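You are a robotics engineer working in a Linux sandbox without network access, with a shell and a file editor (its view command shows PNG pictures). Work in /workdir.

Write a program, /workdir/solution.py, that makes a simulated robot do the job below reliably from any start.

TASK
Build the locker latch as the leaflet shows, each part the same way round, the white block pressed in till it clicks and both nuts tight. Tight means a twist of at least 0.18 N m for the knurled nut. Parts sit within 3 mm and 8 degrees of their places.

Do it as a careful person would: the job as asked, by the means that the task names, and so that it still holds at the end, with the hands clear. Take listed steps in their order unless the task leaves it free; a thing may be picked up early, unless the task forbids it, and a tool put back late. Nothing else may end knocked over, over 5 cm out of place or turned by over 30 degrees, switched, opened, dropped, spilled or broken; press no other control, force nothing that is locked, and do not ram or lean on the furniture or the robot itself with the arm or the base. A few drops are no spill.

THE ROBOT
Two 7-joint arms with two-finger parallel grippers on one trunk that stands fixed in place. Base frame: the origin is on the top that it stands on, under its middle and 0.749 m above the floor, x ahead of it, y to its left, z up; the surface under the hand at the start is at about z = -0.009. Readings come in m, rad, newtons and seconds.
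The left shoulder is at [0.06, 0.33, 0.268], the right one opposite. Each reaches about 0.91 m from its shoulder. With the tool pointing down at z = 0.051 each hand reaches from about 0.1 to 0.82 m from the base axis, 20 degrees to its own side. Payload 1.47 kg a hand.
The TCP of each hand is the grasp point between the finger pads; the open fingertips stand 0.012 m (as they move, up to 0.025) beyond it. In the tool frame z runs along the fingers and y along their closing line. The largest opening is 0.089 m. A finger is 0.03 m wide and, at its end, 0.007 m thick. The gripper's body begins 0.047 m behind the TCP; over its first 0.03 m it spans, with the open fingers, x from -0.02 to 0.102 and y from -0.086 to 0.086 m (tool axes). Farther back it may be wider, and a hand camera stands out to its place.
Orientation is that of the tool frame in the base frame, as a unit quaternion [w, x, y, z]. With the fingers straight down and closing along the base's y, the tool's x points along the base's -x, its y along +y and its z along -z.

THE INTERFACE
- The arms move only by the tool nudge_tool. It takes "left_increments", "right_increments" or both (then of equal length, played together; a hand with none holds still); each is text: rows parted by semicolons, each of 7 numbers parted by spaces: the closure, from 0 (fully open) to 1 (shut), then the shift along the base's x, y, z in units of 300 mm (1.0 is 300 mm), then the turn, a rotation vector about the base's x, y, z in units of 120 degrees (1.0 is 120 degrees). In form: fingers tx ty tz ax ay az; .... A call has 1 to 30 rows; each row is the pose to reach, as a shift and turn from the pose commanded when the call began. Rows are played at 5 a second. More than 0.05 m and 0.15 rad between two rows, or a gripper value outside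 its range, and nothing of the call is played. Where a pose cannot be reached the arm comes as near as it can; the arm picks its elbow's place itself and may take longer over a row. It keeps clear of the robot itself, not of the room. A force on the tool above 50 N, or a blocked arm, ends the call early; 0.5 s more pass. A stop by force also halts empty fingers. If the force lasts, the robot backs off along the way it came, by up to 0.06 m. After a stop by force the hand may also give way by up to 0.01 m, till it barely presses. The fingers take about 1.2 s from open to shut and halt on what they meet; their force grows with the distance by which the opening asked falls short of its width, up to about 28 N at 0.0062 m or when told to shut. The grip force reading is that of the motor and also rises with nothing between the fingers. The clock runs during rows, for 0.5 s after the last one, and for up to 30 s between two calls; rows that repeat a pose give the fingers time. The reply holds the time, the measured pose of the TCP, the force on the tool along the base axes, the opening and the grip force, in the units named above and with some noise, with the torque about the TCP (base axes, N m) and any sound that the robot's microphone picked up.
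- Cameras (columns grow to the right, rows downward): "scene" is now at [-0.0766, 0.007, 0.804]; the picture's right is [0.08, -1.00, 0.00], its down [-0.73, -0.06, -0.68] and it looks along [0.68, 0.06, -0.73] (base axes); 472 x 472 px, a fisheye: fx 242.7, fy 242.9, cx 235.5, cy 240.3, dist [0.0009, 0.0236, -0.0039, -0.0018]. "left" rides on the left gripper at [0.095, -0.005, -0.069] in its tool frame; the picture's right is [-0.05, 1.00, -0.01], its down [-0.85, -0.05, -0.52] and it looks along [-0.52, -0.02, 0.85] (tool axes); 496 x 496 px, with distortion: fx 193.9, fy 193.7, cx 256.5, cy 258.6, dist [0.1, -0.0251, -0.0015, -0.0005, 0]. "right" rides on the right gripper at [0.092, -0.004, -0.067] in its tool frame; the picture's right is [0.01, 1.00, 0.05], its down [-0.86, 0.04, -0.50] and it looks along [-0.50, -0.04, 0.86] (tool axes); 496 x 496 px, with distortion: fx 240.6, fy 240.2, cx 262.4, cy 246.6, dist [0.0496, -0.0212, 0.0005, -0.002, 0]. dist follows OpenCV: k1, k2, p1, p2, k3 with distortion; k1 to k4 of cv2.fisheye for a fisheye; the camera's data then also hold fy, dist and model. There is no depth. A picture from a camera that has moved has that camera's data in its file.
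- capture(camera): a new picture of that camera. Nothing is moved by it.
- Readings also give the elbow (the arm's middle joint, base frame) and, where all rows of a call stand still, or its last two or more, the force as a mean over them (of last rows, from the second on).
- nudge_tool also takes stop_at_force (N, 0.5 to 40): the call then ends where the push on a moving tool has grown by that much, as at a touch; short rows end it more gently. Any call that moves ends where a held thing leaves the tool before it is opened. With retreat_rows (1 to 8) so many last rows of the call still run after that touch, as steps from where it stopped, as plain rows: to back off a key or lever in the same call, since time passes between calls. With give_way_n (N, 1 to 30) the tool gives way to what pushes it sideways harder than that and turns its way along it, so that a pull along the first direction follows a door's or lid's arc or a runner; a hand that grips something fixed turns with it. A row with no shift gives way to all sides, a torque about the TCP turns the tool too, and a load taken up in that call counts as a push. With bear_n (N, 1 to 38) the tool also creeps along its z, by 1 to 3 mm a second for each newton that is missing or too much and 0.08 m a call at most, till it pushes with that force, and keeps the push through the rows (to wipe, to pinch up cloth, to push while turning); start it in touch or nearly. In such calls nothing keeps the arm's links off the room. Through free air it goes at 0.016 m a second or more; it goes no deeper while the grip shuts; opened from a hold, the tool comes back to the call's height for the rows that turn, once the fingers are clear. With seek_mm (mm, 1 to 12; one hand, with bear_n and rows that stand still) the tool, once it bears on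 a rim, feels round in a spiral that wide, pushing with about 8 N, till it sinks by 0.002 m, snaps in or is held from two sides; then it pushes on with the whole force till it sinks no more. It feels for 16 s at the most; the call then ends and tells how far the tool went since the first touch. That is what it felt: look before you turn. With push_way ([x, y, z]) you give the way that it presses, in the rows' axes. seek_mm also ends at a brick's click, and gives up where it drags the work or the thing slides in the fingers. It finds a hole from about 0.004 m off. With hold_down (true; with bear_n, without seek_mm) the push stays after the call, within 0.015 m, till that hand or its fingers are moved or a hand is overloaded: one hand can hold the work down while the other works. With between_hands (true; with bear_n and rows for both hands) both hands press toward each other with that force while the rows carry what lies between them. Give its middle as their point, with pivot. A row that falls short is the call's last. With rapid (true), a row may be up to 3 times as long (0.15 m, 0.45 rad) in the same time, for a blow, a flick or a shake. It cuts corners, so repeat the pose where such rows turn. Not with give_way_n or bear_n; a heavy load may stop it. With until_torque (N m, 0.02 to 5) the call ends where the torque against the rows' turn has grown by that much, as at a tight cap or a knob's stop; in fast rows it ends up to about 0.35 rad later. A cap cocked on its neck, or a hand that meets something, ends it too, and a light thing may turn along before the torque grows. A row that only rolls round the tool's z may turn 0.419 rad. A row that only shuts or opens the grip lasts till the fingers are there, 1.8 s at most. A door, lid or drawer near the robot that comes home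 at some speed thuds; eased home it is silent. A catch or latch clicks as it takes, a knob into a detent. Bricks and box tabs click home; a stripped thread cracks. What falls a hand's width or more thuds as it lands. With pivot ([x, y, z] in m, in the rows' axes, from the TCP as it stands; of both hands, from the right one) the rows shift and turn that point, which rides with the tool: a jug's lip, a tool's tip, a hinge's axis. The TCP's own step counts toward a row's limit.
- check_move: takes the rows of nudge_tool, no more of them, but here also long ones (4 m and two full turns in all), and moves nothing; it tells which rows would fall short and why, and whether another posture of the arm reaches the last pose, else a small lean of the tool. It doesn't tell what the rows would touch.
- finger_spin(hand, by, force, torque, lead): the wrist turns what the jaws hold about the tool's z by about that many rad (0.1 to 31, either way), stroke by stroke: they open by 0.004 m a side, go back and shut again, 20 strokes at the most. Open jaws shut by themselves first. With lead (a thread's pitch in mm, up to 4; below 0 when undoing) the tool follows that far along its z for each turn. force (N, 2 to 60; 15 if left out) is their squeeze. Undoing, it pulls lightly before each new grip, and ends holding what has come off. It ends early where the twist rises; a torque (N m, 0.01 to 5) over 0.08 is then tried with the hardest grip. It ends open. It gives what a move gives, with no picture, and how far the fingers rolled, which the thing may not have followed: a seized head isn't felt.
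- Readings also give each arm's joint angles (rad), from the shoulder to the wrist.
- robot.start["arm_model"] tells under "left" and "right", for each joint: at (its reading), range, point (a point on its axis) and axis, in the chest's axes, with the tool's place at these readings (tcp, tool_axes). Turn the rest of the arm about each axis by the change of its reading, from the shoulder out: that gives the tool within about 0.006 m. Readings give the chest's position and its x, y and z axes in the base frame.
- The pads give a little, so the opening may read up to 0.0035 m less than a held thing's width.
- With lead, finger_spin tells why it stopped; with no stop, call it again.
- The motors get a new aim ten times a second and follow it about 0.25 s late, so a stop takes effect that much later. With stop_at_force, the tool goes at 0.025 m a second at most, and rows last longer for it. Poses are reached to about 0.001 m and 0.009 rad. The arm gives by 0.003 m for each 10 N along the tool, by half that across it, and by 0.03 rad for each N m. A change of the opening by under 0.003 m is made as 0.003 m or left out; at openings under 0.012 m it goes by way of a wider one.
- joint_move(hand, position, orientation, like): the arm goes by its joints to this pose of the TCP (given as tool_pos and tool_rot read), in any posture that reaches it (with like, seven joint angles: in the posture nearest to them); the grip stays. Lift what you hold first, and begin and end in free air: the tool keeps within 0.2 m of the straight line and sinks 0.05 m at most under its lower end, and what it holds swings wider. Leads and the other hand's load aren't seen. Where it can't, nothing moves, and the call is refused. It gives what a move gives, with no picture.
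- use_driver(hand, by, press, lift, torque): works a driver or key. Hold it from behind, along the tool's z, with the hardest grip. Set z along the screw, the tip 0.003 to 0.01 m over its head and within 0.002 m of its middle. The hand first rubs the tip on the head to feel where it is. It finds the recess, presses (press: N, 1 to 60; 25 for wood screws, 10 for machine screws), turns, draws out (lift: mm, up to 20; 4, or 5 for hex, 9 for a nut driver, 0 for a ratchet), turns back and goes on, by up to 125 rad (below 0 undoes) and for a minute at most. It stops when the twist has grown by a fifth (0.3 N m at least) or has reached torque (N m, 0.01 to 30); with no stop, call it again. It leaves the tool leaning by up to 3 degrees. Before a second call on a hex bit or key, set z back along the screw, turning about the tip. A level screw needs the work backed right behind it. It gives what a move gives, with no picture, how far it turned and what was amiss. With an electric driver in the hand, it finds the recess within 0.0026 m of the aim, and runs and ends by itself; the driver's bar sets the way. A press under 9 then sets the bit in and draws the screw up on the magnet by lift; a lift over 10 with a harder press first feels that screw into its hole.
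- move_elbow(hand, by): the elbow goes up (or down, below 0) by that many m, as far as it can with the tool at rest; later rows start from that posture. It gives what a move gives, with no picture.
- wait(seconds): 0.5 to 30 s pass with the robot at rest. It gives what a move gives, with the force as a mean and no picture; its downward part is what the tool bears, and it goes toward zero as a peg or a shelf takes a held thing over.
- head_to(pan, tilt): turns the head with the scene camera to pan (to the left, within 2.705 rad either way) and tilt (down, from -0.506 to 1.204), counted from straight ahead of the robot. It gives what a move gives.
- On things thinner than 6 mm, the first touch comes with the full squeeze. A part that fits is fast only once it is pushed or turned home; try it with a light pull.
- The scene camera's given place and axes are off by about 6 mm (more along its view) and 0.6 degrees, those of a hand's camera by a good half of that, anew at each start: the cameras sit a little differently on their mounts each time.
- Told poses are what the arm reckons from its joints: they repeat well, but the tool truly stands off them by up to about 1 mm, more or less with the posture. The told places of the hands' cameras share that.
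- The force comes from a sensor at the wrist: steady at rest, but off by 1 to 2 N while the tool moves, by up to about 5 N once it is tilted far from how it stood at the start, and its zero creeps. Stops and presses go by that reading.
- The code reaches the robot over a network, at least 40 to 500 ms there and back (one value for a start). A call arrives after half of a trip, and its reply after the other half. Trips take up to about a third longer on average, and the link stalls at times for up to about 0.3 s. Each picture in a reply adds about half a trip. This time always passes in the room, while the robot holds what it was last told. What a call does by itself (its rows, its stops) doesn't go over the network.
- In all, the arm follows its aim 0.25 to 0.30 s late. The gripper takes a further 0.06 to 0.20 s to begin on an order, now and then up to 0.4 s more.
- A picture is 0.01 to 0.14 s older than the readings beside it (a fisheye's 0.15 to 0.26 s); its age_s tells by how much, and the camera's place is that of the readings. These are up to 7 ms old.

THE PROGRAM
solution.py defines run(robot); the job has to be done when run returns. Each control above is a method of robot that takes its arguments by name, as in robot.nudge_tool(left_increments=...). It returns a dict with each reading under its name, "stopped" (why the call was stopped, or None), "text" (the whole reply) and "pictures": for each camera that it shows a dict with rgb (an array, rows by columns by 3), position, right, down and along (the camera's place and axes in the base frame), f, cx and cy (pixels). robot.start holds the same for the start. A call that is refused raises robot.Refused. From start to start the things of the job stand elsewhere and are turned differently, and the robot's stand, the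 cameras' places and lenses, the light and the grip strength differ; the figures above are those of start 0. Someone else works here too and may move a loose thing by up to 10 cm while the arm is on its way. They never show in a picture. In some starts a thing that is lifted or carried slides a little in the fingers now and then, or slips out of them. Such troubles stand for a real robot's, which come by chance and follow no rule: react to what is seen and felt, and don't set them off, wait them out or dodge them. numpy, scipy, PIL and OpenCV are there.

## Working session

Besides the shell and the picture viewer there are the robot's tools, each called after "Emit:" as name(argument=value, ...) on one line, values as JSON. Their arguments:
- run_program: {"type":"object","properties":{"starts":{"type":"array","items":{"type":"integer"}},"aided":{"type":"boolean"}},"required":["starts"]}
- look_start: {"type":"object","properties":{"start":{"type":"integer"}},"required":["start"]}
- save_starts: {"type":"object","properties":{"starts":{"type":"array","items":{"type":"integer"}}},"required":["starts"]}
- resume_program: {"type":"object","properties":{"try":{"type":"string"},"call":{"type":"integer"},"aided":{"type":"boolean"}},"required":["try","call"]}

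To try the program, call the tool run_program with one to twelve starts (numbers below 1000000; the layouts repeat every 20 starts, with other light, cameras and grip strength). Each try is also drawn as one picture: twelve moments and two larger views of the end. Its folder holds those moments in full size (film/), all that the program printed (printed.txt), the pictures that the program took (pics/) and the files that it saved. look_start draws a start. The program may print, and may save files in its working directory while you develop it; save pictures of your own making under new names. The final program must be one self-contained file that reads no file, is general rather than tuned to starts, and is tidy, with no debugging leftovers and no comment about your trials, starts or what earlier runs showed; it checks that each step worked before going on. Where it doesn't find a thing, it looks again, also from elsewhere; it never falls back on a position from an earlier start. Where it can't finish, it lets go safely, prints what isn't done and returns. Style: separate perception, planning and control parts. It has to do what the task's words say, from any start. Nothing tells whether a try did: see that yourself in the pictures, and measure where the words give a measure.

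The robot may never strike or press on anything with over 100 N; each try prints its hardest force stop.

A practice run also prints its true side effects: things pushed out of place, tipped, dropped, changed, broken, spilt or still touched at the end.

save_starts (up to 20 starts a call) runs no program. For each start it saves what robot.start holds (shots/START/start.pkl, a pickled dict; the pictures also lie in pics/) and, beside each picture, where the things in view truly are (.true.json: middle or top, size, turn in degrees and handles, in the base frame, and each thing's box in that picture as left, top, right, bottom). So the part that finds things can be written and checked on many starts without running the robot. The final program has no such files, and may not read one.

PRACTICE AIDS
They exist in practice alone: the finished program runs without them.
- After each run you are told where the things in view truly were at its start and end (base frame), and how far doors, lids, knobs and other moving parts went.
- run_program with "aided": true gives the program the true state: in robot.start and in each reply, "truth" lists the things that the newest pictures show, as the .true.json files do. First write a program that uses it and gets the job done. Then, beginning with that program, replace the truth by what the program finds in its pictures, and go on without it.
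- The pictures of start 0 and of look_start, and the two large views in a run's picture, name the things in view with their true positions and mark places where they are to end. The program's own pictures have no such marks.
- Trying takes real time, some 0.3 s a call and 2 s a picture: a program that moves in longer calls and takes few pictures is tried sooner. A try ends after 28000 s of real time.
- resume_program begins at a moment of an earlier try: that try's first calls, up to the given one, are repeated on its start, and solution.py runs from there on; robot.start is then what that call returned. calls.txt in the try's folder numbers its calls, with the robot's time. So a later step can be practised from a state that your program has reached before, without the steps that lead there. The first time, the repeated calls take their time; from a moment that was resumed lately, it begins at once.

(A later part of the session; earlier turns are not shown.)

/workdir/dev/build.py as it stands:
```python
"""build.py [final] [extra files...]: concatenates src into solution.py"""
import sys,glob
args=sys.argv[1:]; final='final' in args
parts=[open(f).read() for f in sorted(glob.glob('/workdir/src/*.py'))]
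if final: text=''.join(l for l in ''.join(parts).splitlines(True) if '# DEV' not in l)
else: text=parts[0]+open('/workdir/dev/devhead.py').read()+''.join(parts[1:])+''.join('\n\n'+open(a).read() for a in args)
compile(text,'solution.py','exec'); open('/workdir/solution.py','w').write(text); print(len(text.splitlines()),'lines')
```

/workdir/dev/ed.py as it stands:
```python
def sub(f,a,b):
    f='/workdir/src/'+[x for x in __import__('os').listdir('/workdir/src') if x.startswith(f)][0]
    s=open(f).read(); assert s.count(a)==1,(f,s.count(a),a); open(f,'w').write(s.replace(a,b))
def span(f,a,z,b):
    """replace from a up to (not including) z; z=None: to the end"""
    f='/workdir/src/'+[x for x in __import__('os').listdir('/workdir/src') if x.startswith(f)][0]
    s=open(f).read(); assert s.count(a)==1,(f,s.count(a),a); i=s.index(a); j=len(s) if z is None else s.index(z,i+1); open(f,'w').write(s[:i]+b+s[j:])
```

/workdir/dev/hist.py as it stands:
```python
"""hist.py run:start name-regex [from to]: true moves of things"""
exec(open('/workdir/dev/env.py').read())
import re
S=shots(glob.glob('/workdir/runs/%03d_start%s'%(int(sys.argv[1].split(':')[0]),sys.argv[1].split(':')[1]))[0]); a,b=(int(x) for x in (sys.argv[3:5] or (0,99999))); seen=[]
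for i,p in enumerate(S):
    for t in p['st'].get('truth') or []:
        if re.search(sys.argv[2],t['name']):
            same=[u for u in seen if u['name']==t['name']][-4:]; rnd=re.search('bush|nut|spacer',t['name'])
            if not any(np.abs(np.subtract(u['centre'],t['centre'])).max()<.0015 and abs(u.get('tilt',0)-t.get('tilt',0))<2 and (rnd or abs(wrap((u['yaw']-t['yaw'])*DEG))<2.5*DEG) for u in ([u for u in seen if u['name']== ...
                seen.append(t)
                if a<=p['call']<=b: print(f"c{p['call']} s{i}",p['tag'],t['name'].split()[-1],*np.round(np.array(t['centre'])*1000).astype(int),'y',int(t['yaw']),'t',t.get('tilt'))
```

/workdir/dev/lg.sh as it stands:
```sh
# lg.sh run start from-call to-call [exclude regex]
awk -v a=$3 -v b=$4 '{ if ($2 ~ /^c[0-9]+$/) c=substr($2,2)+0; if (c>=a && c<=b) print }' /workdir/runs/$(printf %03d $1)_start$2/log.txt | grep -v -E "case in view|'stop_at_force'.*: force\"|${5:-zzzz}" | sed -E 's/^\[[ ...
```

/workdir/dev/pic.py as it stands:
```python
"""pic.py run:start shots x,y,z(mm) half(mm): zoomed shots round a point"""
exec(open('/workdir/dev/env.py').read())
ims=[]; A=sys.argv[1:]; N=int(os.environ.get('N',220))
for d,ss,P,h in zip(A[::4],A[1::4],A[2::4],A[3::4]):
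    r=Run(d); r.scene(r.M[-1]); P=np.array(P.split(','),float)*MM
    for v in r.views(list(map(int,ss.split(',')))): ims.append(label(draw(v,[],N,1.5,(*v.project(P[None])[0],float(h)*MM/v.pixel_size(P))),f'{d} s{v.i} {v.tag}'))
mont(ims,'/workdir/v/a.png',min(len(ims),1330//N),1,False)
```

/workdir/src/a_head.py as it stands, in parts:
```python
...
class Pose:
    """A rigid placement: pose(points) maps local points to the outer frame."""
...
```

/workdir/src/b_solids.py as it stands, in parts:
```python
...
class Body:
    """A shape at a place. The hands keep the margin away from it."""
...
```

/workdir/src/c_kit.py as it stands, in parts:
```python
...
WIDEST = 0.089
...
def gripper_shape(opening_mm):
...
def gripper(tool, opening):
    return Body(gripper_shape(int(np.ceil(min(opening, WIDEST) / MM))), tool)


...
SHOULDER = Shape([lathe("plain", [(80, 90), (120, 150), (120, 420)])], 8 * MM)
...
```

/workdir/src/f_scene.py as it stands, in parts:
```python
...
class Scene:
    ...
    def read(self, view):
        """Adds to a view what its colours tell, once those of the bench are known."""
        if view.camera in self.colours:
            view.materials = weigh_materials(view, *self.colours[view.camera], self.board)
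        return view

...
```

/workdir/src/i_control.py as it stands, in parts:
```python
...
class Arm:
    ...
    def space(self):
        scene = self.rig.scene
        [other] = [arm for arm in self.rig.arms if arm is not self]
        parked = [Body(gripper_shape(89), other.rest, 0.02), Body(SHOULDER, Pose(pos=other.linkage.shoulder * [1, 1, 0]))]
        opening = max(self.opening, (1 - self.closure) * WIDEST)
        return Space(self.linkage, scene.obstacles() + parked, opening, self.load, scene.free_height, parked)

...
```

```bash
cd /workdir && cat src/g_arm.py; W=200 bash dev/lg.sh 23 327 398 452
```

```text
# =============================================================================
# Planning: arm kinematics and routes
# =============================================================================

ROW_SHIFT = 0.045
ROW_TURN = 0.132
MOST_ROWS = 30
CLEARANCE = 0.011


class Linkage:
    """The kinematics of one arm."""

    def __init__(self, model, chest):
        self.at, self.limits = np.array(model["at"]), np.array(model["range"])
        self.points, self.axes = chest(model["point"]), unit(model["axis"]) @ chest.rot.T
        u, _, vt = np.linalg.svd(np.array(model["tool_axes"]).T)
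        self.tool = chest @ Pose(u @ vt, model["tcp"])
        self.shoulder, self.sense = self.points[0], np.sign(self.axes[0][2])

    def place(self, joints):
        """The tool's pose, and a point and the axis of each joint."""
        rot, pos = np.eye(3), np.zeros(3)
        points, axes = np.empty((7, 3)), np.empty((7, 3))
        for i in range(7):
            points[i], axes[i] = rot @ self.points[i] + pos, rot @ self.axes[i]
            rot = rot @ turn(self.axes[i] * (joints[i] - self.at[i]))
            pos = points[i] - rot @ self.points[i]
        return Pose(rot, pos) @ self.tool, points, axes

    def limbs(self, joints):
        """Points along the arm from the shoulder to the flange."""
        _, points, axes = self.place(joints)
        bend = points[4] + axes[4] * (axes[4] @ (points[3] - points[4]))
        line = [points[0], points[3], bend, points[4], points[6]]
        return np.vstack([np.linspace(a, b, int(norm(b - a) / 0.05) + 2)
                          for a, b in zip(line, line[1:])])

    def solve(self, joints, goal, freedom=np.ones(7), steps=40):
        """The joints that reach a pose with the least change, or None."""
        joints = np.array(joints, float)
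        for _ in range(steps):
            tool, points, axes = self.place(joints)
            error = tool.step_to(goal)
            if norm(error) < 5e-4:
                return joints
            slopes = np.vstack([np.cross(axes, tool.pos - points).T, axes.T]) * freedom
            change = slopes.T @ np.linalg.solve(slopes @ slopes.T + 1e-4 * np.eye(6), error)
            joints += change * min(1, 0.35 / max(np.abs(change).max(), 1e-9))
        return None

    def slack(self, joints):
        """How far the nearest joint is from its end."""
        return float(np.minimum(joints - self.limits[:, 0], self.limits[:, 1] - joints).min())

    def strain(self, joints):
        """A cost for postures near a joint's end or with the wrist or the elbow straight."""
        return (4 * max(0.4 - self.slack(joints), 0) + 4 * max(0.35 - abs(joints[5]), 0)
                + 2 * max(0.9 - joints[3], 0) + 0.5 * abs(joints[2]) + (joints[5] < 0))

    def postures(self, goal):
        """Yields postures that reach a pose: the plain one, then with the elbow or wrist turned."""
        side = bearing(goal([0, 0, -0.25]) - self.shoulder)
        roll = self.sense * wrap(side - heading_of(goal))
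        for swing, flip in ((0, 0), (0.7, 0), (-0.7, 0), (0, 1), (0.5, 1), (-0.5, 1)):
            seed = [self.sense * side - swing, 0, swing, 2.2, flip * np.pi,
                    0.94 - 1.88 * flip, roll + flip * np.pi]
            joints = self.solve(seed, goal, np.array([1, 1, 0, 1, 1, 1, 1]))
            if joints is not None:
                joints[::2] = wrap(joints[::2])
                if self.slack(joints) > 0.08:
                    yield joints

    def follow(self, joints, poses):
        """The postures in which the arm would pass these poses, or None if it can't."""
        passed = []
        for pose in poses:
            reached = self.solve(joints, pose, steps=8)
            if (reached is None or np.abs(reached - joints).max() > 0.7
                    or self.slack(reached) < min(0.04, self.slack(joints))):
                return None
            joints = reached
            passed.append(joints)
        return passed

    def effort(self, joints, poses):
        """The worst strain on the way along these poses; infinite if it can't be gone."""
        passed = self.follow(joints, poses)
        return np.inf if passed is None else max(map(self.strain, [joints, *passed]))

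    def best_posture(self, goal, then=()):
        """The least effort for reaching a pose and going on from it, and the posture for that."""
        best = np.inf, None
        for joints in self.postures(goal):
            best = cheapest([best, (self.effort(joints, then), joints)])[0]
            if best[0] < 0.4:
                break
        return best


def track(start, goal, laps=0, round_about=None, step=ROW_SHIFT):
    """Row poses from one tool pose to another, straight or in an arc round a point."""
    swing = wrap(heading_of(goal) - heading_of(start)) + 2 * np.pi * laps
    lean = turn_vector(start.rot.T @ turn_z(-swing) @ goal.rot)
    centre, arc = np.zeros(3), 0.0
    if round_about is not None:
        centre = round_about
        arc = wrap(bearing(goal.pos - centre) - bearing(start.pos - centre))
    first, last = start.pos - centre, turn_z(-arc) @ (goal.pos - centre)
    length = norm(last - first) + abs(arc) * max(norm(first[:2]), norm(last[:2]))
    count = int(max(length / step, (abs(swing) + norm(lean)) / ROW_TURN)) + 1
    return [Pose(turn_z(swing * f) @ start.rot @ turn(lean * f),
                 centre + turn_z(arc * f) @ (first + (last - first) * f))
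            for f in np.arange(1, count + 1) / count]


def at_least(pose, height):
    return pose.raised(max(height - pose.pos[2], 0))


@dataclass
class Space:
    """The room in which one arm moves, with its fingers so far open and perhaps a load.

    On longer ways the hand and its load stay above the floor. `other_arm` is among the obstacles.
    """
    linkage: Linkage
    obstacles: list
    opening: float
    load: Body = None
    floor: float = 0.0
    other_arm: list = ()

    def bodies(self, tool):
        carried = [Body(self.load.shape, tool @ self.load.pose)] if self.load else []
        return [gripper(tool, self.opening), *carried]

    def room(self, tool, limit=0.015):
        """The least gap between the hand with its load and anything else."""
        return min(body.gap(other, limit) for body in self.bodies(tool) for other in self.obstacles)

    def dip(self, tool):
        """How far the hand or its load reaches under the floor."""
        return self.floor - min(body.corners[:, 2].min() for body in self.bodies(tool))

    def limbs_clear(self, joints):
        points = self.linkage.limbs(joints)
        points = points[np.linalg.norm(points - self.linkage.shoulder, axis=1) > 0.2]
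        return all(body.distances(points, 0.06).min() > 0.05 for body in self.obstacles)

    def approach(self, tool, then=()):
        """The effort and the posture for reaching a pose and going on from it, if the arm has room."""
        if any(gripper(tool.raised(rise), 0.04).gap(body, MM) < 0 for body in self.other_arm for rise in (0, 0.04)):
            return np.inf, None
        effort, posture = self.linkage.best_posture(tool, then)
        return (effort, posture) if posture is not None and self.limbs_clear(posture) else (np.inf, None)

    def carry(self, start, joints, goal):
        """The effort and a rough way from one low pose to another. A change of posture costs much."""
        effort = self.approach(goal.raised(0.04), [goal])[0]
        if effort < np.inf:
            for laps, about in self.manners(start, goal):
                way = [start, *track(start.raised(0.06), goal.raised(0.06), laps, about)[1::2], goal.raised(0.06), goal]
                passed = self.linkage.follow(joints, way)
                if passed and self.limbs_clear(passed[-1]):
                    return max(map(self.linkage.strain, passed[len(passed) // 3:])), way
        return effort + 4, [start]

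    def manners(self, start, goal):
        """Turning the short or the long way, going straight or round the shoulder."""
        swing = wrap(heading_of(goal) - heading_of(start))
        return itertools.product((0, -np.sign(swing)), (None, self.linkage.shoulder))

    def lifted_clear(self, tool):
        """The pose raised till it has room, or None."""
        for rise in max(self.dip(tool) - 0.02, 0) + np.array([0, 0.01, 0.025, 0.05, 0.1]):
            if self.room(tool.raised(rise)) > CLEARANCE + 2 * MM:
                return tool.raised(rise)
        return None

    def passable(self, poses):
        """Whether a way has the usual clearance; near an end that has less, less will do."""
        ends = [(end.pos, self.room(end)) for end in (poses[0], poses[-1])]
        halves = [a.stepped(a.step_to(b) / 2) for a, b in zip(poses, poses[1:])]
        return all(self.room(pose) > min(CLEARANCE, *(room - 2 * MM + 0.1 * norm(pose.pos - end) for end, room in ends))
                   for pose in poses[1:-1] + halves)

    def routes(self, start, joints, goal):
        """Yields clear ways to a pose, low ones first, each with the posture at its end."""
        ends = start, goal
        room = min(map(self.room, ends))
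        low = max(end.pos[2] + self.dip(end) for end in ends)
        heights = [low, *(max(low, start.pos[2], goal.pos[2]) + np.array([0, 0.02, 0.05, 0.1, 0.16, 0.24]))]
        if max(map(self.dip, ends)) < 0.025 and room > CLEARANCE:
            heights.insert(0, -np.inf)
        for laps, about in self.manners(start, goal):
            for height in heights:
                first, last = (at_least(end, height) for end in ends)
                rise = track(start, first) + [first] if height > start.pos[2] else []
                fall = [last] + track(last, goal, step=0.02) if height > goal.pos[2] else []
                level = track(first, last, laps, about)
                if self.passable([first] + level) and all(self.room(p) > min(room, 0) - MM for p in rise + fall):
                    passed = self.linkage.follow(joints, rise + level + fall)
                    if passed and all(self.limbs_clear(posture) for posture in passed[::-3]):
                        yield rise + level + fall, passed[-1]
                    break

    def swing_clear(self, joints, posture):
        """Whether the arm can go straight by its joints from one posture to another."""
        return all(self.room(self.linkage.place(between)[0], 0.04) > 0.03 and self.limbs_clear(between)
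                   for between in np.linspace(joints, posture, 25))

    def way_to(self, hub, tool, joints):
        """A route from a pose to a point that hardly turns the wrist, or None."""
        shoulder = self.linkage.shoulder
        swings = wrap(bearing(hub - shoulder) - bearing(tool.pos - shoulder)), 0.0
        return next((route for swing in swings
                     for route in self.routes(tool, joints, Pose(turn_z(swing) @ tool.rot, hub))), None)

    def detour(self, start, joints, goal, posture, height):
        """A way to a roomy spot, the posture to change to there, and the way on to the goal; or None."""
        hubs = [self.linkage.shoulder * [1, 1, 0] + reach * flat(side * DEG) + UP * height
                for reach in (0.33, 0.43) for side in range(-60, 61, 20)]
        for hub in sorted(hubs, key=lambda hub: norm(hub - start.pos) + norm(hub - goal.pos)):
            if all(self.room(Pose(tool_axes(k * np.pi / 3), hub), 0.05) > 0.04 for k in range(6)):
                there, back = self.way_to(hub, start, joints), self.way_to(hub, goal, posture)
                if there and back and self.swing_clear(there[1], back[1]):
                    return there[0], back[1], back[0][::-1] + [goal]
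        return None
c400 s90 > joint_move {'hand': 'right', 'position': array([0.27, 0.04, 0.18])} {}
c403 s91 inspect brass bush [178.51 205.1 2.75] 1.601 0.7789
c403 s91 transfer brass bush seat left 7.229 22.41 11.41 [-4.44 0. 35.34] [0.17 0. -0.98] [0.17 0. -0.98]
c407 s91 swing left False [0.4 -1.03 -0.9 2.08 -0.76 1.78 -0.81] [1.25 -0.18 0. 2.84 2.78 -0.51 -1.28]
c410 s91 > joint_move {'hand': 'left', 'position': array([0.22, 0.62, 0.18])} {}
c414 s92 hover 1.613 [0.09 0.56 -0. -0. 0. -0.09]
c416 s92 at grip [-0.02 -0.13 0.01 2.14 -3.41 -4.4 ] [0.2 -0.3 -0.1]
c417 s92 closed 11.2 11.41 [0.2 -0.2 0. ]
c418 s93 load [-0.18 -0.19 0.01 -0.52 3.55 -0.38] 0.7029 87.31 11.2
c419 s93 swing left True [1.37 -0.18 -0.1 2.85 2.73 -0.51 -1.22] [0.99 0.07 0. 2.46 -0.3 0.59 1.56]
c421 s93 refused joint_move it found no way there; nothing moved
c423 s93 refused joint_move it found no way there; nothing moved
c425 s93 refused joint_move it found no way there; nothing moved
c429 s93 set down [0.7 -0.1 0.73 0. 0. 0. ] [0.1 0.3 0.1]
c429 s93 SETBACK brass bush the left arm has no clear way there
c432 s93 swing left False [1.1 0.06 -0.31 2.41 2.92 -0.61 -1.85] [0.98 0.2 0. 2.17 -0.2 0.74 1.45]
c435 s93 > joint_move {'hand': 'left', 'position': array([0.31, 0.12, 0.18])} {}
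c441 s95 case [0.16 0.03 0.24 -1.93 1.41 5.4 ] 0.6957
c441 s95 case [0. 0.12 0.31 -0.39 -0.06 4.38] 0.7603
c450 s98 inspect brass bush [304.54 161.81 14.61] 1.57 0.8818
c450 s98 transfer brass bush seat right 0.5487 22.41 11.41 [-0. 0. 28.59] [0. 0. -1.] [-0. 0. -1.]
```

```bash
cd /workdir && python3 - <<'E'
exec(open('/workdir/dev/ed.py').read())
sub('i_','''        parked = [Body(gripper_shape(89), other.rest, 0.02), Body(SHOULDER, Pose(pos=other.linkage.shoulder * [1, 1, 0]))]
''','''        parked = [replace(gripper(other.rest, WIDEST), margin=0.02),
                  Body(SHOULDER, Pose(pos=other.linkage.shoulder * [1, 1, 0]))]
''')
E
python3 dev/build.py final && python3 dev/lint.py; python3 dev/build.py; python3 -c "
import numpy as np; print(int(np.ceil(0.089/0.001)))"
```

```text
2642 lines
undefined set()
unused ['run', '__call__', '__matmul__']
attrs {'self.__dict__'}
long []
2712 lines
89
```

Emit:
run_program(starts=[402,408,409,410,411,414,416,417,419], aided=true)

```text
start 402: the program ran to its end; ended at 1823 s after 889 calls; force stops 0; side effects: none; picture: runs/024_start402/film.png
truly, at the start (base frame, m): brass bush middle [0.286, 0.23, 0.012], turned -42.0 degrees; brass bush middle [0.226, 0.233, 0.001], turned 121.0 degrees; latch claw middle [0.515, 0.262, 0.009], turned -91.0 degrees; latch pawl middle [0.504, 0.357, 0.009], turned -125.0 degrees; solenoid middle [0.427, -0.103, 0.013], turned -170.0 degrees; door sensor middle [0.32, 0.328, 0.011], turned 6.0 degrees; door ejector middle [0.187, 0.157, -0.001], turned -1.0 degrees; relay circuit middle [0.336, 0.151, 0.012], turned 158.0 degrees; spacer middle [0.496, -0.156, 0.014], turned -117.0 degrees; spacer middle [0.246, -0.399, -0.002], turned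 -140.0 degrees; latch cover middle [0.393, -0.236, 0.021], turned 76.0 degrees; knurled nut middle [0.225, -0.29, 0.01], turned -82.0 degrees; knurled nut middle [0.291, -0.265, 0.01], turned -158.0 degrees; red t-shirt middle [0.487, 0.502, 0.029], its own corners (two of the hem, then the upper outer ends) [[0.421, 0.516, -0.003], [0.481, 0.502, -0.002], [0.512, 0.409, 0.002], [0.438, 0.57, -0.003]], the middle of its top edge [0.586, 0.466, -0.002], 18% lying open; returns basket middle [0.495, 0.492, 0.026], turned -97.0 degrees; latch case middle [0.339, 0.007, 0.023], turned -97.0 degrees
truly, at the end (base frame, m): brass bush middle [0.317, 0.045, 0.016], turned 159.0 degrees; latch claw middle [0.317, 0.05, 0.016], turned -97.0 degrees; latch pawl middle [0.334, 0.001, 0.016], turned -98.0 degrees; solenoid middle [0.334, -0.046, 0.017], turned -97.0 degrees; door sensor middle [0.365, 0.042, 0.015], turned -97.0 degrees; door ejector middle [0.295, -0.009, 0.015], turned -97.0 degrees; relay circuit middle [0.375, -0.013, 0.016], turned -97.0 degrees; spacer middle [0.391, 0.073, 0.018], turned -124.0 degrees; spacer middle [0.287, -0.06, 0.018], turned -87.0 degrees; latch cover middle [0.34, 0.007, 0.04], turned 83.0 degrees; terminal block middle [0.369, -0.06, 0.016], turned 83.0 degrees; knurled nut middle [0.286, -0.06, 0.04], turned 140.0 degrees; knurled nut middle [0.391, 0.074, 0.04], turned -37.0 degrees; red t-shirt middle [0.487, 0.502, 0.029], its own corners (two of the hem, then the upper outer ends) [[0.421, 0.516, -0.003], [0.481, 0.502, -0.002], [0.512, 0.409, 0.002], [0.438, 0.57, -0.003]], the middle of its top edge [0.586, 0.466, -0.002], 18% lying open
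The latch is built.

start 408: the program ran to its end; ended at 2049 s after 1134 calls; force stops 0; side effects: none; picture: runs/024_start408/film.png
truly, at the start (base frame, m): latch claw middle [0.414, 0.083, 0.014], turned 151.0 degrees; latch pawl middle [0.204, -0.061, 0.014], turned 50.0 degrees; solenoid middle [0.355, 0.23, 0.018], turned 47.0 degrees; door sensor middle [0.354, 0.176, 0.016], turned 142.0 degrees; door ejector middle [0.166, 0.179, 0.016], turned -169.0 degrees; relay circuit middle [0.251, 0.131, 0.017], turned -97.0 degrees; spacer middle [0.349, -0.401, 0.019], turned 57.0 degrees; spacer middle [0.234, -0.292, 0.008], turned -32.0 degrees; latch cover middle [0.453, -0.314, 0.026], turned 108.0 degrees; terminal block middle [0.286, -0.399, 0.014], turned -147.0 degrees; knurled nut middle [0.47, -0.473, 0.015], turned 65.0 degrees; knurled nut middle [0.386, -0.436, 0.015], turned -175.0 degrees; leaflet middle [0.617, -0.08, 0.129], turned -79.0 degrees; latch kit board middle [0.359, -0.128, 0.006], turned -77.0 degrees; latch case middle [0.326, -0.135, 0.028], turned -77.0 degrees; red t-shirt middle [0.302, 0.381, 0.034], its own corners (two of the hem, then the upper outer ends) [[0.235, 0.372, 0.002], [0.296, 0.379, 0.003], [0.356, 0.301, 0.006], [0.233, 0.429, 0.002]], the middle of its top edge [0.407, 0.38, 0.002], 18% lying open
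truly, at the end (base frame, m): brass bush middle [0.292, -0.107, 0.021], turned -59.0 degrees; brass bush middle [0.325, -0.133, 0.021], turned 155.0 degrees; latch claw middle [0.292, -0.102, 0.021], turned -79.0 degrees; latch pawl middle [0.322, -0.143, 0.021], turned -80.0 degrees; solenoid middle [0.339, -0.187, 0.022], turned -77.0 degrees; door sensor middle [0.339, -0.093, 0.02], turned -77.0 degrees; door ejector middle [0.291, -0.165, 0.02], turned -77.0 degrees; relay circuit middle [0.367, -0.141, 0.021], turned -77.0 degrees; spacer middle [0.353, -0.055, 0.023], turned -34.0 degrees; latch cover middle [0.325, -0.135, 0.045], turned 102.0 degrees; terminal block middle [0.377, -0.189, 0.021], turned 103.0 degrees; red t-shirt middle [0.302, 0.381, 0.034], its own corners (two of the hem, then the upper outer ends) [[0.235, 0.372, 0.002], [0.296, 0.379, 0.003], [0.356, 0.301, 0.006], [0.233, 0.429, 0.002]], the middle of its top edge [0.407, 0.38, 0.002], 18% lying open; returns basket middle [0.313, 0.375, 0.031], turned -77.0 degrees
Trying the terminal block again: it slipped out of the fingers.
Trying the solenoid again: it slipped out of the fingers.
The latch is built.

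start 409: the program ran to its end; ended at 1827 s after 873 calls; force stops 0; side effects: none; picture: runs/024_start409/film.png
truly, at the start (base frame, m): brass bush middle [0.226, 0.365, 0.017], turned -174.0 degrees; latch claw middle [0.419, 0.205, 0.014], turned -3.0 degrees; latch pawl middle [0.429, 0.301, 0.014], turned 122.0 degrees; solenoid middle [0.37, 0.265, 0.017], turned 16.0 degrees; door sensor middle [0.269, 0.369, 0.015], turned -160.0 degrees; door ejector middle [0.145, 0.204, 0.004], turned 30.0 degrees; relay circuit middle [0.383, 0.379, 0.017], turned -144.0 degrees; spacer middle [0.36, -0.285, 0.019], turned 47.0 degrees; latch cover middle [0.375, -0.179, 0.026], turned 73.0 degrees; terminal block middle [0.128, -0.143, 0.003], turned -139.0 degrees; knurled nut middle [0.115, -0.202, 0.004], turned -32.0 degrees; leaflet middle [0.588, 0.064, 0.129], turned -91.0 degrees; latch kit board middle [0.322, 0.035, 0.006], turned -90.0 degrees; latch case middle [0.289, 0.035, 0.027], turned -90.0 degrees; red t-shirt middle [0.38, 0.543, 0.033], its own corners (two of the hem, then the upper outer ends) [[0.313, 0.55, 0.002], [0.373, 0.543, 0.002], [0.414, 0.453, 0.004], [0.323, 0.606, 0.002]], the middle of its top edge [0.482, 0.519, 0.002], 19% lying open; returns basket middle [0.389, 0.535, 0.028], turned -90.0 degrees
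truly, at the end (base frame, m): brass bush middle [0.289, 0.037, 0.02], turned -153.0 degrees; brass bush middle [0.264, 0.069, 0.02], turned 152.0 degrees; latch claw middle [0.264, 0.073, 0.02], turned -91.0 degrees; latch pawl middle [0.285, 0.029, 0.02], turned -94.0 degrees; solenoid middle [0.291, -0.016, 0.021], turned -90.0 degrees; door sensor middle [0.311, 0.072, 0.019], turned -90.0 degrees; door ejector middle [0.249, 0.015, 0.019], turned -90.0 degrees; relay circuit middle [0.326, 0.02, 0.021], turned -90.0 degrees; spacer middle [0.333, 0.105, 0.022], turned 131.0 degrees; spacer middle [0.246, -0.036, 0.022], turned 31.0 degrees; latch cover middle [0.29, 0.036, 0.043], turned 89.0 degrees; terminal block middle [0.326, -0.026, 0.021], turned 90.0 degrees; knurled nut middle [0.246, -0.035, 0.044], turned 25.0 degrees; knurled nut middle [0.332, 0.106, 0.044], turned -131.0 degrees; red t-shirt middle [0.38, 0.543, 0.033], its own corners (two of the hem, then the upper outer ends) [[0.313, 0.55, 0.002], [0.373, 0.543, 0.002], [0.414, 0.453, 0.004], [0.323, 0.606, 0.002]], the middle of its top edge [0.482, 0.519, 0.002], 19% lying open; returns basket middle [0.389, 0.535, 0.028], turned -90.0 degrees
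The latch is built.

start 410: the program ran to its end; ended at 1940 s after 1008 calls; force stops 0; side effects: none; picture: runs/024_start410/film.png
truly, at the start (base frame, m): brass bush middle [0.308, 0.34, 0.011], turned 74.0 degrees; brass bush middle [0.309, 0.302, 0.011], turned -24.0 degrees; latch claw middle [0.596, 0.401, -0.004], turned -36.0 degrees; latch pawl middle [0.474, 0.152, 0.008], turned -153.0 degrees; solenoid middle [0.552, 0.323, 0.011], turned -163.0 degrees; door sensor middle [0.456, 0.239, 0.009], turned 94.0 degrees; door ejector middle [0.369, 0.449, 0.009], turned -56.0 degrees; relay circuit middle [0.432, 0.43, 0.011], turned -44.0 degrees; spacer middle [0.307, -0.134, 0.013], turned 137.0 degrees; latch cover middle [0.255, -0.079, 0.02], turned 48.0 degrees; terminal block middle [0.144, -0.171, 0.008], turned 178.0 degrees; knurled nut middle [0.063, 0.096, -0.002], turned -145.0 degrees; knurled nut middle [0.14, -0.074, 0.009], turned 84.0 degrees; leaflet middle [0.539, -0.04, 0.123], turned -123.0 degrees; latch kit board middle [0.325, 0.123, 0.0], turned -123.0 degrees; latch case middle [0.297, 0.141, 0.021], turned -123.0 degrees
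truly, at the end (base frame, m): latch claw middle [0.297, 0.189, 0.014], turned -126.0 degrees; solenoid middle [0.271, 0.097, 0.015], turned -123.0 degrees; door ejector middle [0.252, 0.146, 0.013], turned -123.0 degrees; relay circuit middle [0.321, 0.109, 0.014], turned -123.0 degrees; spacer middle [0.223, 0.106, 0.016], turned -167.0 degrees; spacer middle [0.372, 0.179, 0.016], turned 135.0 degrees; latch cover middle [0.296, 0.142, 0.037], turned 58.0 degrees; knurled nut middle [0.372, 0.178, 0.038], turned 101.0 degrees; knurled nut middle [0.222, 0.105, 0.038], turned -61.0 degrees; leaflet middle [0.539, -0.04, 0.123], turned -123.0 degrees
The latch is built.

start 411: the program ran to its end; ended at 1698 s after 904 calls; force stops 0; side effects: none; picture: runs/024_start411/film.png
truly, at the start (base frame, m): latch claw middle [0.417, 0.379, 0.008], turned 34.0 degrees; latch pawl middle [0.335, 0.293, 0.008], turned -108.0 degrees; solenoid middle [0.312, 0.169, 0.012], turned 135.0 degrees; door sensor middle [0.275, 0.272, 0.01], turned -99.0 degrees; door ejector middle [0.233, 0.382, 0.01], turned -45.0 degrees; relay circuit middle [0.462, 0.184, 0.012], turned 78.0 degrees; spacer middle [0.344, -0.283, 0.014], turned -148.0 degrees; spacer middle [0.38, -0.055, 0.014], turned 53.0 degrees; latch cover middle [0.43, -0.162, 0.021], turned 109.0 degrees; knurled nut middle [0.337, -0.169, 0.01], turned -20.0 degrees; red t-shirt middle [0.37, 0.564, 0.028], its own corners (two of the hem, then the upper outer ends) [[0.302, 0.564, -0.003], [0.364, 0.563, -0.003], [0.412, 0.477, -0.001], [0.308, 0.621, -0.004]], the middle of its top edge [0.474, 0.549, -0.003], 19% lying open; returns basket middle [0.379, 0.556, 0.026],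 turned -85.0 degrees; leaflet middle [0.627, 0.076, 0.123], turned -85.0 degrees; latch kit board middle [0.358, 0.052, 0.001], turned -85.0 degrees; latch case middle [0.324, 0.049, 0.023], turned -85.0 degrees
truly, at the end (base frame, m): brass bush middle [0.293, 0.083, 0.016], turned -112.0 degrees; brass bush middle [0.323, 0.051, 0.016], turned 174.0 degrees; latch claw middle [0.293, 0.088, 0.015], turned -87.0 degrees; latch pawl middle [0.319, 0.043, 0.015], turned -88.0 degrees; solenoid middle [0.33, -0.004, 0.016], turned -85.0 degrees; door ejector middle [0.284, 0.025, 0.014], turned -85.0 degrees; relay circuit middle [0.364, 0.038, 0.016], turned -85.0 degrees; spacer middle [0.285, -0.028, 0.018], turned -144.0 degrees; spacer middle [0.362, 0.127, 0.018], turned 58.0 degrees; latch cover middle [0.324, 0.05, 0.04], turned 94.0 degrees; terminal block middle [0.368, -0.011, 0.016], turned 95.0 degrees; knurled nut middle [0.285, -0.028, 0.04], turned 9.0 degrees; knurled nut middle [0.362, 0.128, 0.04], turned -88.0 degrees; red t-shirt middle [0.37, 0.564, 0.028], its own corners (two of the hem, then the upper outer ends) [[0.302, 0.564, -0.003], [0.364, 0.563, -0.003], [0.412, 0.477, -0.001], [0.308, 0.621, -0.004]], the middle of its top edge [0.474, 0.549, -0.003], 19% lying open; returns basket middle [0.379, 0.556, 0.026], turned -85.0 degrees
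The latch is built.

start 414: the program ran to its end; ended at 1624 s after 954 calls; force stops 0; side effects: none; picture: runs/024_start414/film.png
truly, at the start (base frame, m): brass bush middle [0.136, 0.103, 0.005], turned -26.0 degrees; brass bush middle [0.235, 0.061, 0.016], turned -117.0 degrees; latch claw middle [0.412, 0.291, 0.013], turned -106.0 degrees; latch pawl middle [0.271, 0.245, 0.013], turned 104.0 degrees; solenoid middle [0.359, 0.262, 0.017], turned 75.0 degrees; door sensor middle [0.407, 0.174, 0.015], turned -57.0 degrees; door ejector middle [0.164, 0.235, 0.002], turned -14.0 degrees; relay circuit middle [0.264, 0.345, 0.013], turned 59.0 degrees; spacer middle [0.453, -0.335, 0.018], turned -79.0 degrees; latch cover middle [0.439, -0.226, 0.025], turned -63.0 degrees; terminal block middle [0.406, -0.418, 0.002], turned 24.0 degrees; knurled nut middle [0.257, -0.402, 0.003], turned 11.0 degrees; knurled nut middle [0.327, -0.23, 0.014], turned 67.0 degrees; latch case middle [0.322, -0.024, 0.027], turned -81.0 degrees; latch kit board middle [0.355, -0.019, 0.006], turned -81.0 degrees; leaflet middle [0.621, 0.021, 0.129], turned -81.0 degrees
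truly, at the end (base frame, m): brass bush middle [0.322, -0.023, 0.02], turned -95.0 degrees; latch claw middle [0.291, 0.01, 0.02], turned -82.0 degrees; latch pawl middle [0.319, -0.031, 0.02], turned -85.0 degrees; solenoid middle [0.332, -0.076, 0.021], turned -82.0 degrees; door sensor middle [0.338, 0.016, 0.019], turned -82.0 degrees; door ejector middle [0.286, -0.051, 0.019], turned -82.0 degrees; relay circuit middle [0.361, -0.034, 0.02], turned -82.0 degrees; spacer middle [0.29, -0.101, 0.022], turned -70.0 degrees; spacer middle [0.355, 0.053, 0.022], turned 103.0 degrees; latch cover middle [0.322, -0.024, 0.043], turned -82.0 degrees; terminal block middle [0.369, -0.08, 0.02], turned 98.0 degrees; knurled nut middle [0.355, 0.052, 0.043], turned 53.0 degrees; red t-shirt middle [0.335, 0.492, 0.033], its own corners (two of the hem, then the upper outer ends) [[0.267, 0.488, 0.002], [0.328, 0.491, 0.002], [0.382, 0.408, 0.002], [0.269, 0.545, 0.002]], the middle of its top edge [0.439, 0.484, 0.002], 19% lying open; returns basket middle [0.345, 0.485, 0.031], turned -81.0 degrees
The latch is built.

start 416: the program ran to its end; ended at 2136 s after 971 calls; force stops 0; side effects: none; picture: runs/024_start416/film.png
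truly, at the start (base frame, m): brass bush middle [0.144, 0.145, 0.015], turned 21.0 degrees; brass bush middle [0.18, 0.352, 0.015], turned 139.0 degrees; latch claw middle [0.21, 0.199, 0.012], turned 169.0 degrees; latch pawl middle [0.416, 0.378, 0.008], turned -33.0 degrees; solenoid middle [0.254, 0.406, 0.01], turned -77.0 degrees; door sensor middle [0.388, 0.217, 0.014], turned 160.0 degrees; door ejector middle [0.07, 0.189, 0.003], turned -62.0 degrees; relay circuit middle [0.296, 0.322, 0.015], turned 7.0 degrees; spacer middle [0.244, -0.171, 0.017], turned -67.0 degrees; latch cover middle [0.323, -0.164, 0.024], turned 82.0 degrees; terminal block middle [0.378, 0.158, 0.012], turned 36.0 degrees; knurled nut middle [0.273, -0.314, 0.013], turned 36.0 degrees; leaflet middle [0.539, 0.078, 0.128], turned -88.0 degrees; latch kit board middle [0.269, 0.033, 0.005], turned -89.0 degrees; latch case middle [0.237, 0.032, 0.025], turned -89.0 degrees
truly, at the end (base frame, m): brass bush middle [0.211, 0.066, 0.019], turned 61.0 degrees; latch claw middle [0.211, 0.072, 0.018], turned -90.0 degrees; latch pawl middle [0.233, 0.027, 0.019], turned -90.0 degrees; solenoid middle [0.241, -0.018, 0.019], turned -89.0 degrees; door sensor middle [0.258, 0.071, 0.018], turned -89.0 degrees; door ejector middle [0.198, 0.012, 0.018], turned -89.0 degrees; relay circuit middle [0.275, 0.019, 0.019], turned -89.0 degrees; spacer middle [0.279, 0.104, 0.021], turned -65.0 degrees; latch cover middle [0.237, 0.034, 0.041], turned 91.0 degrees; terminal block middle [0.276, -0.027, 0.019], turned -89.0 degrees; knurled nut middle [0.197, -0.038, 0.042], turned -41.0 degrees; knurled nut middle [0.279, 0.104, 0.042], turned 76.0 degrees; red t-shirt middle [0.315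, 0.543, 0.032], its own corners (two of the hem, then the upper outer ends) [[0.248, 0.548, 0.001], [0.309, 0.542, 0.001], [0.352, 0.455, 0.007], [0.257, 0.603, 0.0]], the middle of its top edge [0.418, 0.521, 0.001], 18% lying open; returns basket middle [0.324, 0.534, 0.028], turned -89.0 degrees
The latch is built.

start 417: the program ran to its end; ended at 1535 s after 1057 calls; force stops 0; side effects: none; picture: runs/024_start417/film.png
truly, at the start (base frame, m): brass bush middle [0.307, 0.298, 0.014], turned 25.0 degrees; brass bush middle [0.28, 0.41, 0.014], turned -126.0 degrees; latch claw middle [0.44, 0.321, 0.01], turned 76.0 degrees; latch pawl middle [0.444, 0.246, 0.01], turned 156.0 degrees; solenoid middle [0.505, 0.413, 0.014], turned -92.0 degrees; door sensor middle [0.367, 0.366, 0.012], turned 87.0 degrees; door ejector middle [0.261, 0.332, 0.012], turned 2.0 degrees; relay circuit middle [0.365, 0.44, 0.014], turned 125.0 degrees; spacer middle [0.408, -0.172, 0.016], turned 28.0 degrees; latch cover middle [0.335, -0.121, 0.023], turned 81.0 degrees; terminal block middle [0.159, -0.091, 0.011], turned -178.0 degrees; knurled nut middle [0.167, -0.045, 0.012], turned -79.0 degrees; knurled nut middle [0.227, -0.125, 0.012], turned 172.0 degrees; latch case middle [0.313, 0.122, 0.024], turned -104.0 degrees; red t-shirt middle [0.52, 0.595, 0.03], its own corners (two of the hem, then the upper outer ends) [[0.456, 0.617, -0.001], [0.514, 0.596, -0.001], [0.532, 0.499, -0.001], [0.479, 0.668, -0.002]], the middle of its top edge [0.614, 0.548, -0.001], 19% lying open; latch kit board middle [0.346, 0.114, 0.003], turned -104.0 degrees
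truly, at the end (base frame, m): brass bush middle [0.315, 0.123, 0.017], turned 38.0 degrees; brass bush middle [0.297, 0.161, 0.017], turned 174.0 degrees; latch claw middle [0.298, 0.165, 0.017], turned -101.0 degrees; latch pawl middle [0.309, 0.116, 0.017], turned -104.0 degrees; solenoid middle [0.304, 0.069, 0.018], turned -104.0 degrees; door sensor middle [0.344, 0.153, 0.016], turned -104.0 degrees; door ejector middle [0.27, 0.11, 0.016], turned -104.0 degrees; relay circuit middle [0.348, 0.098, 0.017], turned -104.0 degrees; spacer middle [0.255, 0.062, 0.019], turned 45.0 degrees; spacer middle [0.373, 0.181, 0.019], turned 108.0 degrees; latch cover middle [0.328, 0.03, 0.035], turned 76.0 degrees; terminal block middle [0.336, 0.052, 0.018], turned -103.0 degrees; knurled nut middle [0.168, -0.045, 0.012], turned -79.0 degrees; knurled nut middle [0.227, -0.125, 0.012], turned 172.0 degrees; red t-shirt middle [0.52, 0.595, 0.03], its own corners (two of the hem, then the upper outer ends) [[0.456, 0.617, -0.001], [0.514, 0.596, -0.001], [0.532, 0.499, -0.001], [0.479, 0.668, -0.002]], the middle of its top edge [0.614, 0.548, -0.001], 19% lying open
Trying the terminal block again: it slipped out of the fingers.
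Trying the latch cover again: it slipped out of the fingers.
Stopped: no latch cover is to be found. Not done: latch cover, knurled nut, knurled nut.

start 419: the program ran to its end; ended at 1524 s after 837 calls; force stops 0; side effects: none; picture: runs/024_start419/film.png
truly, at the start (base frame, m): brass bush middle [0.207, 0.291, 0.005], turned -87.0 degrees; brass bush middle [0.216, 0.345, 0.005], turned 12.0 degrees; latch claw middle [0.224, 0.005, 0.013], turned 91.0 degrees; latch pawl middle [0.514, 0.185, 0.013], turned -99.0 degrees; solenoid middle [0.368, 0.428, 0.017], turned 70.0 degrees; door sensor middle [0.428, 0.241, 0.015], turned -122.0 degrees; door ejector middle [0.302, 0.415, 0.015], turned 95.0 degrees; relay circuit middle [0.494, 0.244, 0.017], turned -163.0 degrees; spacer middle [0.145, -0.037, 0.007], turned -8.0 degrees; spacer middle [0.199, -0.24, 0.019], turned -12.0 degrees; latch cover middle [0.373, -0.125, 0.026], turned 74.0 degrees; terminal block middle [0.318, -0.322, 0.002], turned 108.0 degrees; knurled nut middle [0.14, -0.117, 0.003], turned -153.0 degrees; knurled nut middle [0.255, -0.16, 0.015], turned 90.0 degrees; leaflet middle [0.62, 0.009, 0.128], turned -101.0 degrees; latch case middle [0.33, 0.101, 0.027], turned -101.0 degrees
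truly, at the end (base frame, m): brass bush middle [0.311, 0.142, 0.021], turned 77.0 degrees; latch claw middle [0.312, 0.148, 0.02], turned -100.0 degrees; latch pawl middle [0.324, 0.097, 0.02], turned -102.0 degrees; solenoid middle [0.322, 0.049, 0.021], turned -101.0 degrees; door sensor middle [0.36, 0.136, 0.019], turned -101.0 degrees; door ejector middle [0.285, 0.09, 0.019], turned -101.0 degrees; relay circuit middle [0.365, 0.079, 0.021], turned -101.0 degrees; spacer middle [0.389, 0.165, 0.022], turned -4.0 degrees; spacer middle [0.272, 0.038, 0.022], turned 10.0 degrees; latch cover middle [0.33, 0.103, 0.044], turned 79.0 degrees; terminal block middle [0.356, 0.032, 0.021], turned -101.0 degrees; knurled nut middle [0.272, 0.038, 0.045], turned 161.0 degrees; knurled nut middle [0.389, 0.165, 0.045], turned -138.0 degrees; red t-shirt middle [0.518, 0.582, 0.033], its own corners (two of the hem, then the upper outer ends) [[0.453, 0.602, 0.001], [0.512, 0.583, 0.002], [0.534, 0.487, 0.001], [0.475, 0.654, 0.001]], the middle of its top edge [0.614, 0.539, 0.002], 19% lying open
The latch is built.
```

```bash
cd /workdir && export OMP_NUM_THREADS=1 OPENBLAS_NUM_THREADS=1; grep -n 'cover' runs/024_start417/log.txt | sed -E 's/ +/ /g' | cut -c1-150 | tail -30; python3 dev/hist.py 24:417 'cover|case'; grep -A3 'SETBACK latch cover' runs/024_start417/log.txt | cut -c1-150
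```

```text
13:[145 c109 s31 r252] latch cover [ 339.35 -122.86 17.03] 1.092 0.745
331:[1238 c805 s158 r2147] inspect latch cover [ 334.96 -121.71 22.91] 1.27 0.9733
332:[1238 c805 s158 r2147] transfer latch cover seat right 1.005 24.27 13.27 [ 1.5 0. 30.78] [-0. -0. -1.] [-0. 0. -1.]
338:[1260 c817 s160 r2175] SETBACK latch cover it slipped out of the fingers
343:[1273 c832 s164 r2189] check latch cover -0.4724 0 0.4218 [0.47 1.25 0.35 8.59 9.17 0.46]
347:[1282 c841 s167 r2201] check latch cover -0.4108 0 0.4065 [ -0.08 1.21 -3.09 -30.26 -78.25 -3.61]
c8 s0 head cover 335 -121 23 y 81 t 0
c8 s0 head case 313 122 24 y -104 t 0
c823 s160 close cover 328 30 35 y 76 t 12
[1260 c817 s160 r2175] SETBACK latch cover it slipped out of the fingers
[1268 c826 s162 r2183]    case [ 0.45 -0.64 -0.1  -2.12  0.18  0.18] 0.7361
[1268 c826 s162 r2183]    case [ 1.2  -0.38 -0.04 -0.03  1.02 -0.21] 0.799
[1273 c832 s164 r2189]    case [ 0.41 -0.41 -0.06 -1.35 -0.3   0.45] 0.7672
```

```bash
cd /workdir && export OMP_NUM_THREADS=1 OPENBLAS_NUM_THREADS=1; W=130 bash dev/lg.sh 24 417 841 1100 'swing|joint_move' | head -30; N=400 python3 dev/pic.py 24:417 167,168,169 328,30,35 130
```

```text
c841 s167 case [0.33 -0.4 -0.09 -1.92 -0.27 0.79] 0.704
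c841 s167 case [0.12 0.03 -0.17 -0.54 0.82 0.41] 0.6731
c841 s167 case [1. 0.15 -0.06 0.94 -0.4 0.6 ] 0.7371
c841 s167 check latch cover -0.4108 0 0.4065 [-0.08 1.21 -3.09 -30.26 -78.25 -3.61]
c936 s195 drift [0.38 0.39 -0.11 0.05 -0.18 -0.35 0.32]
```

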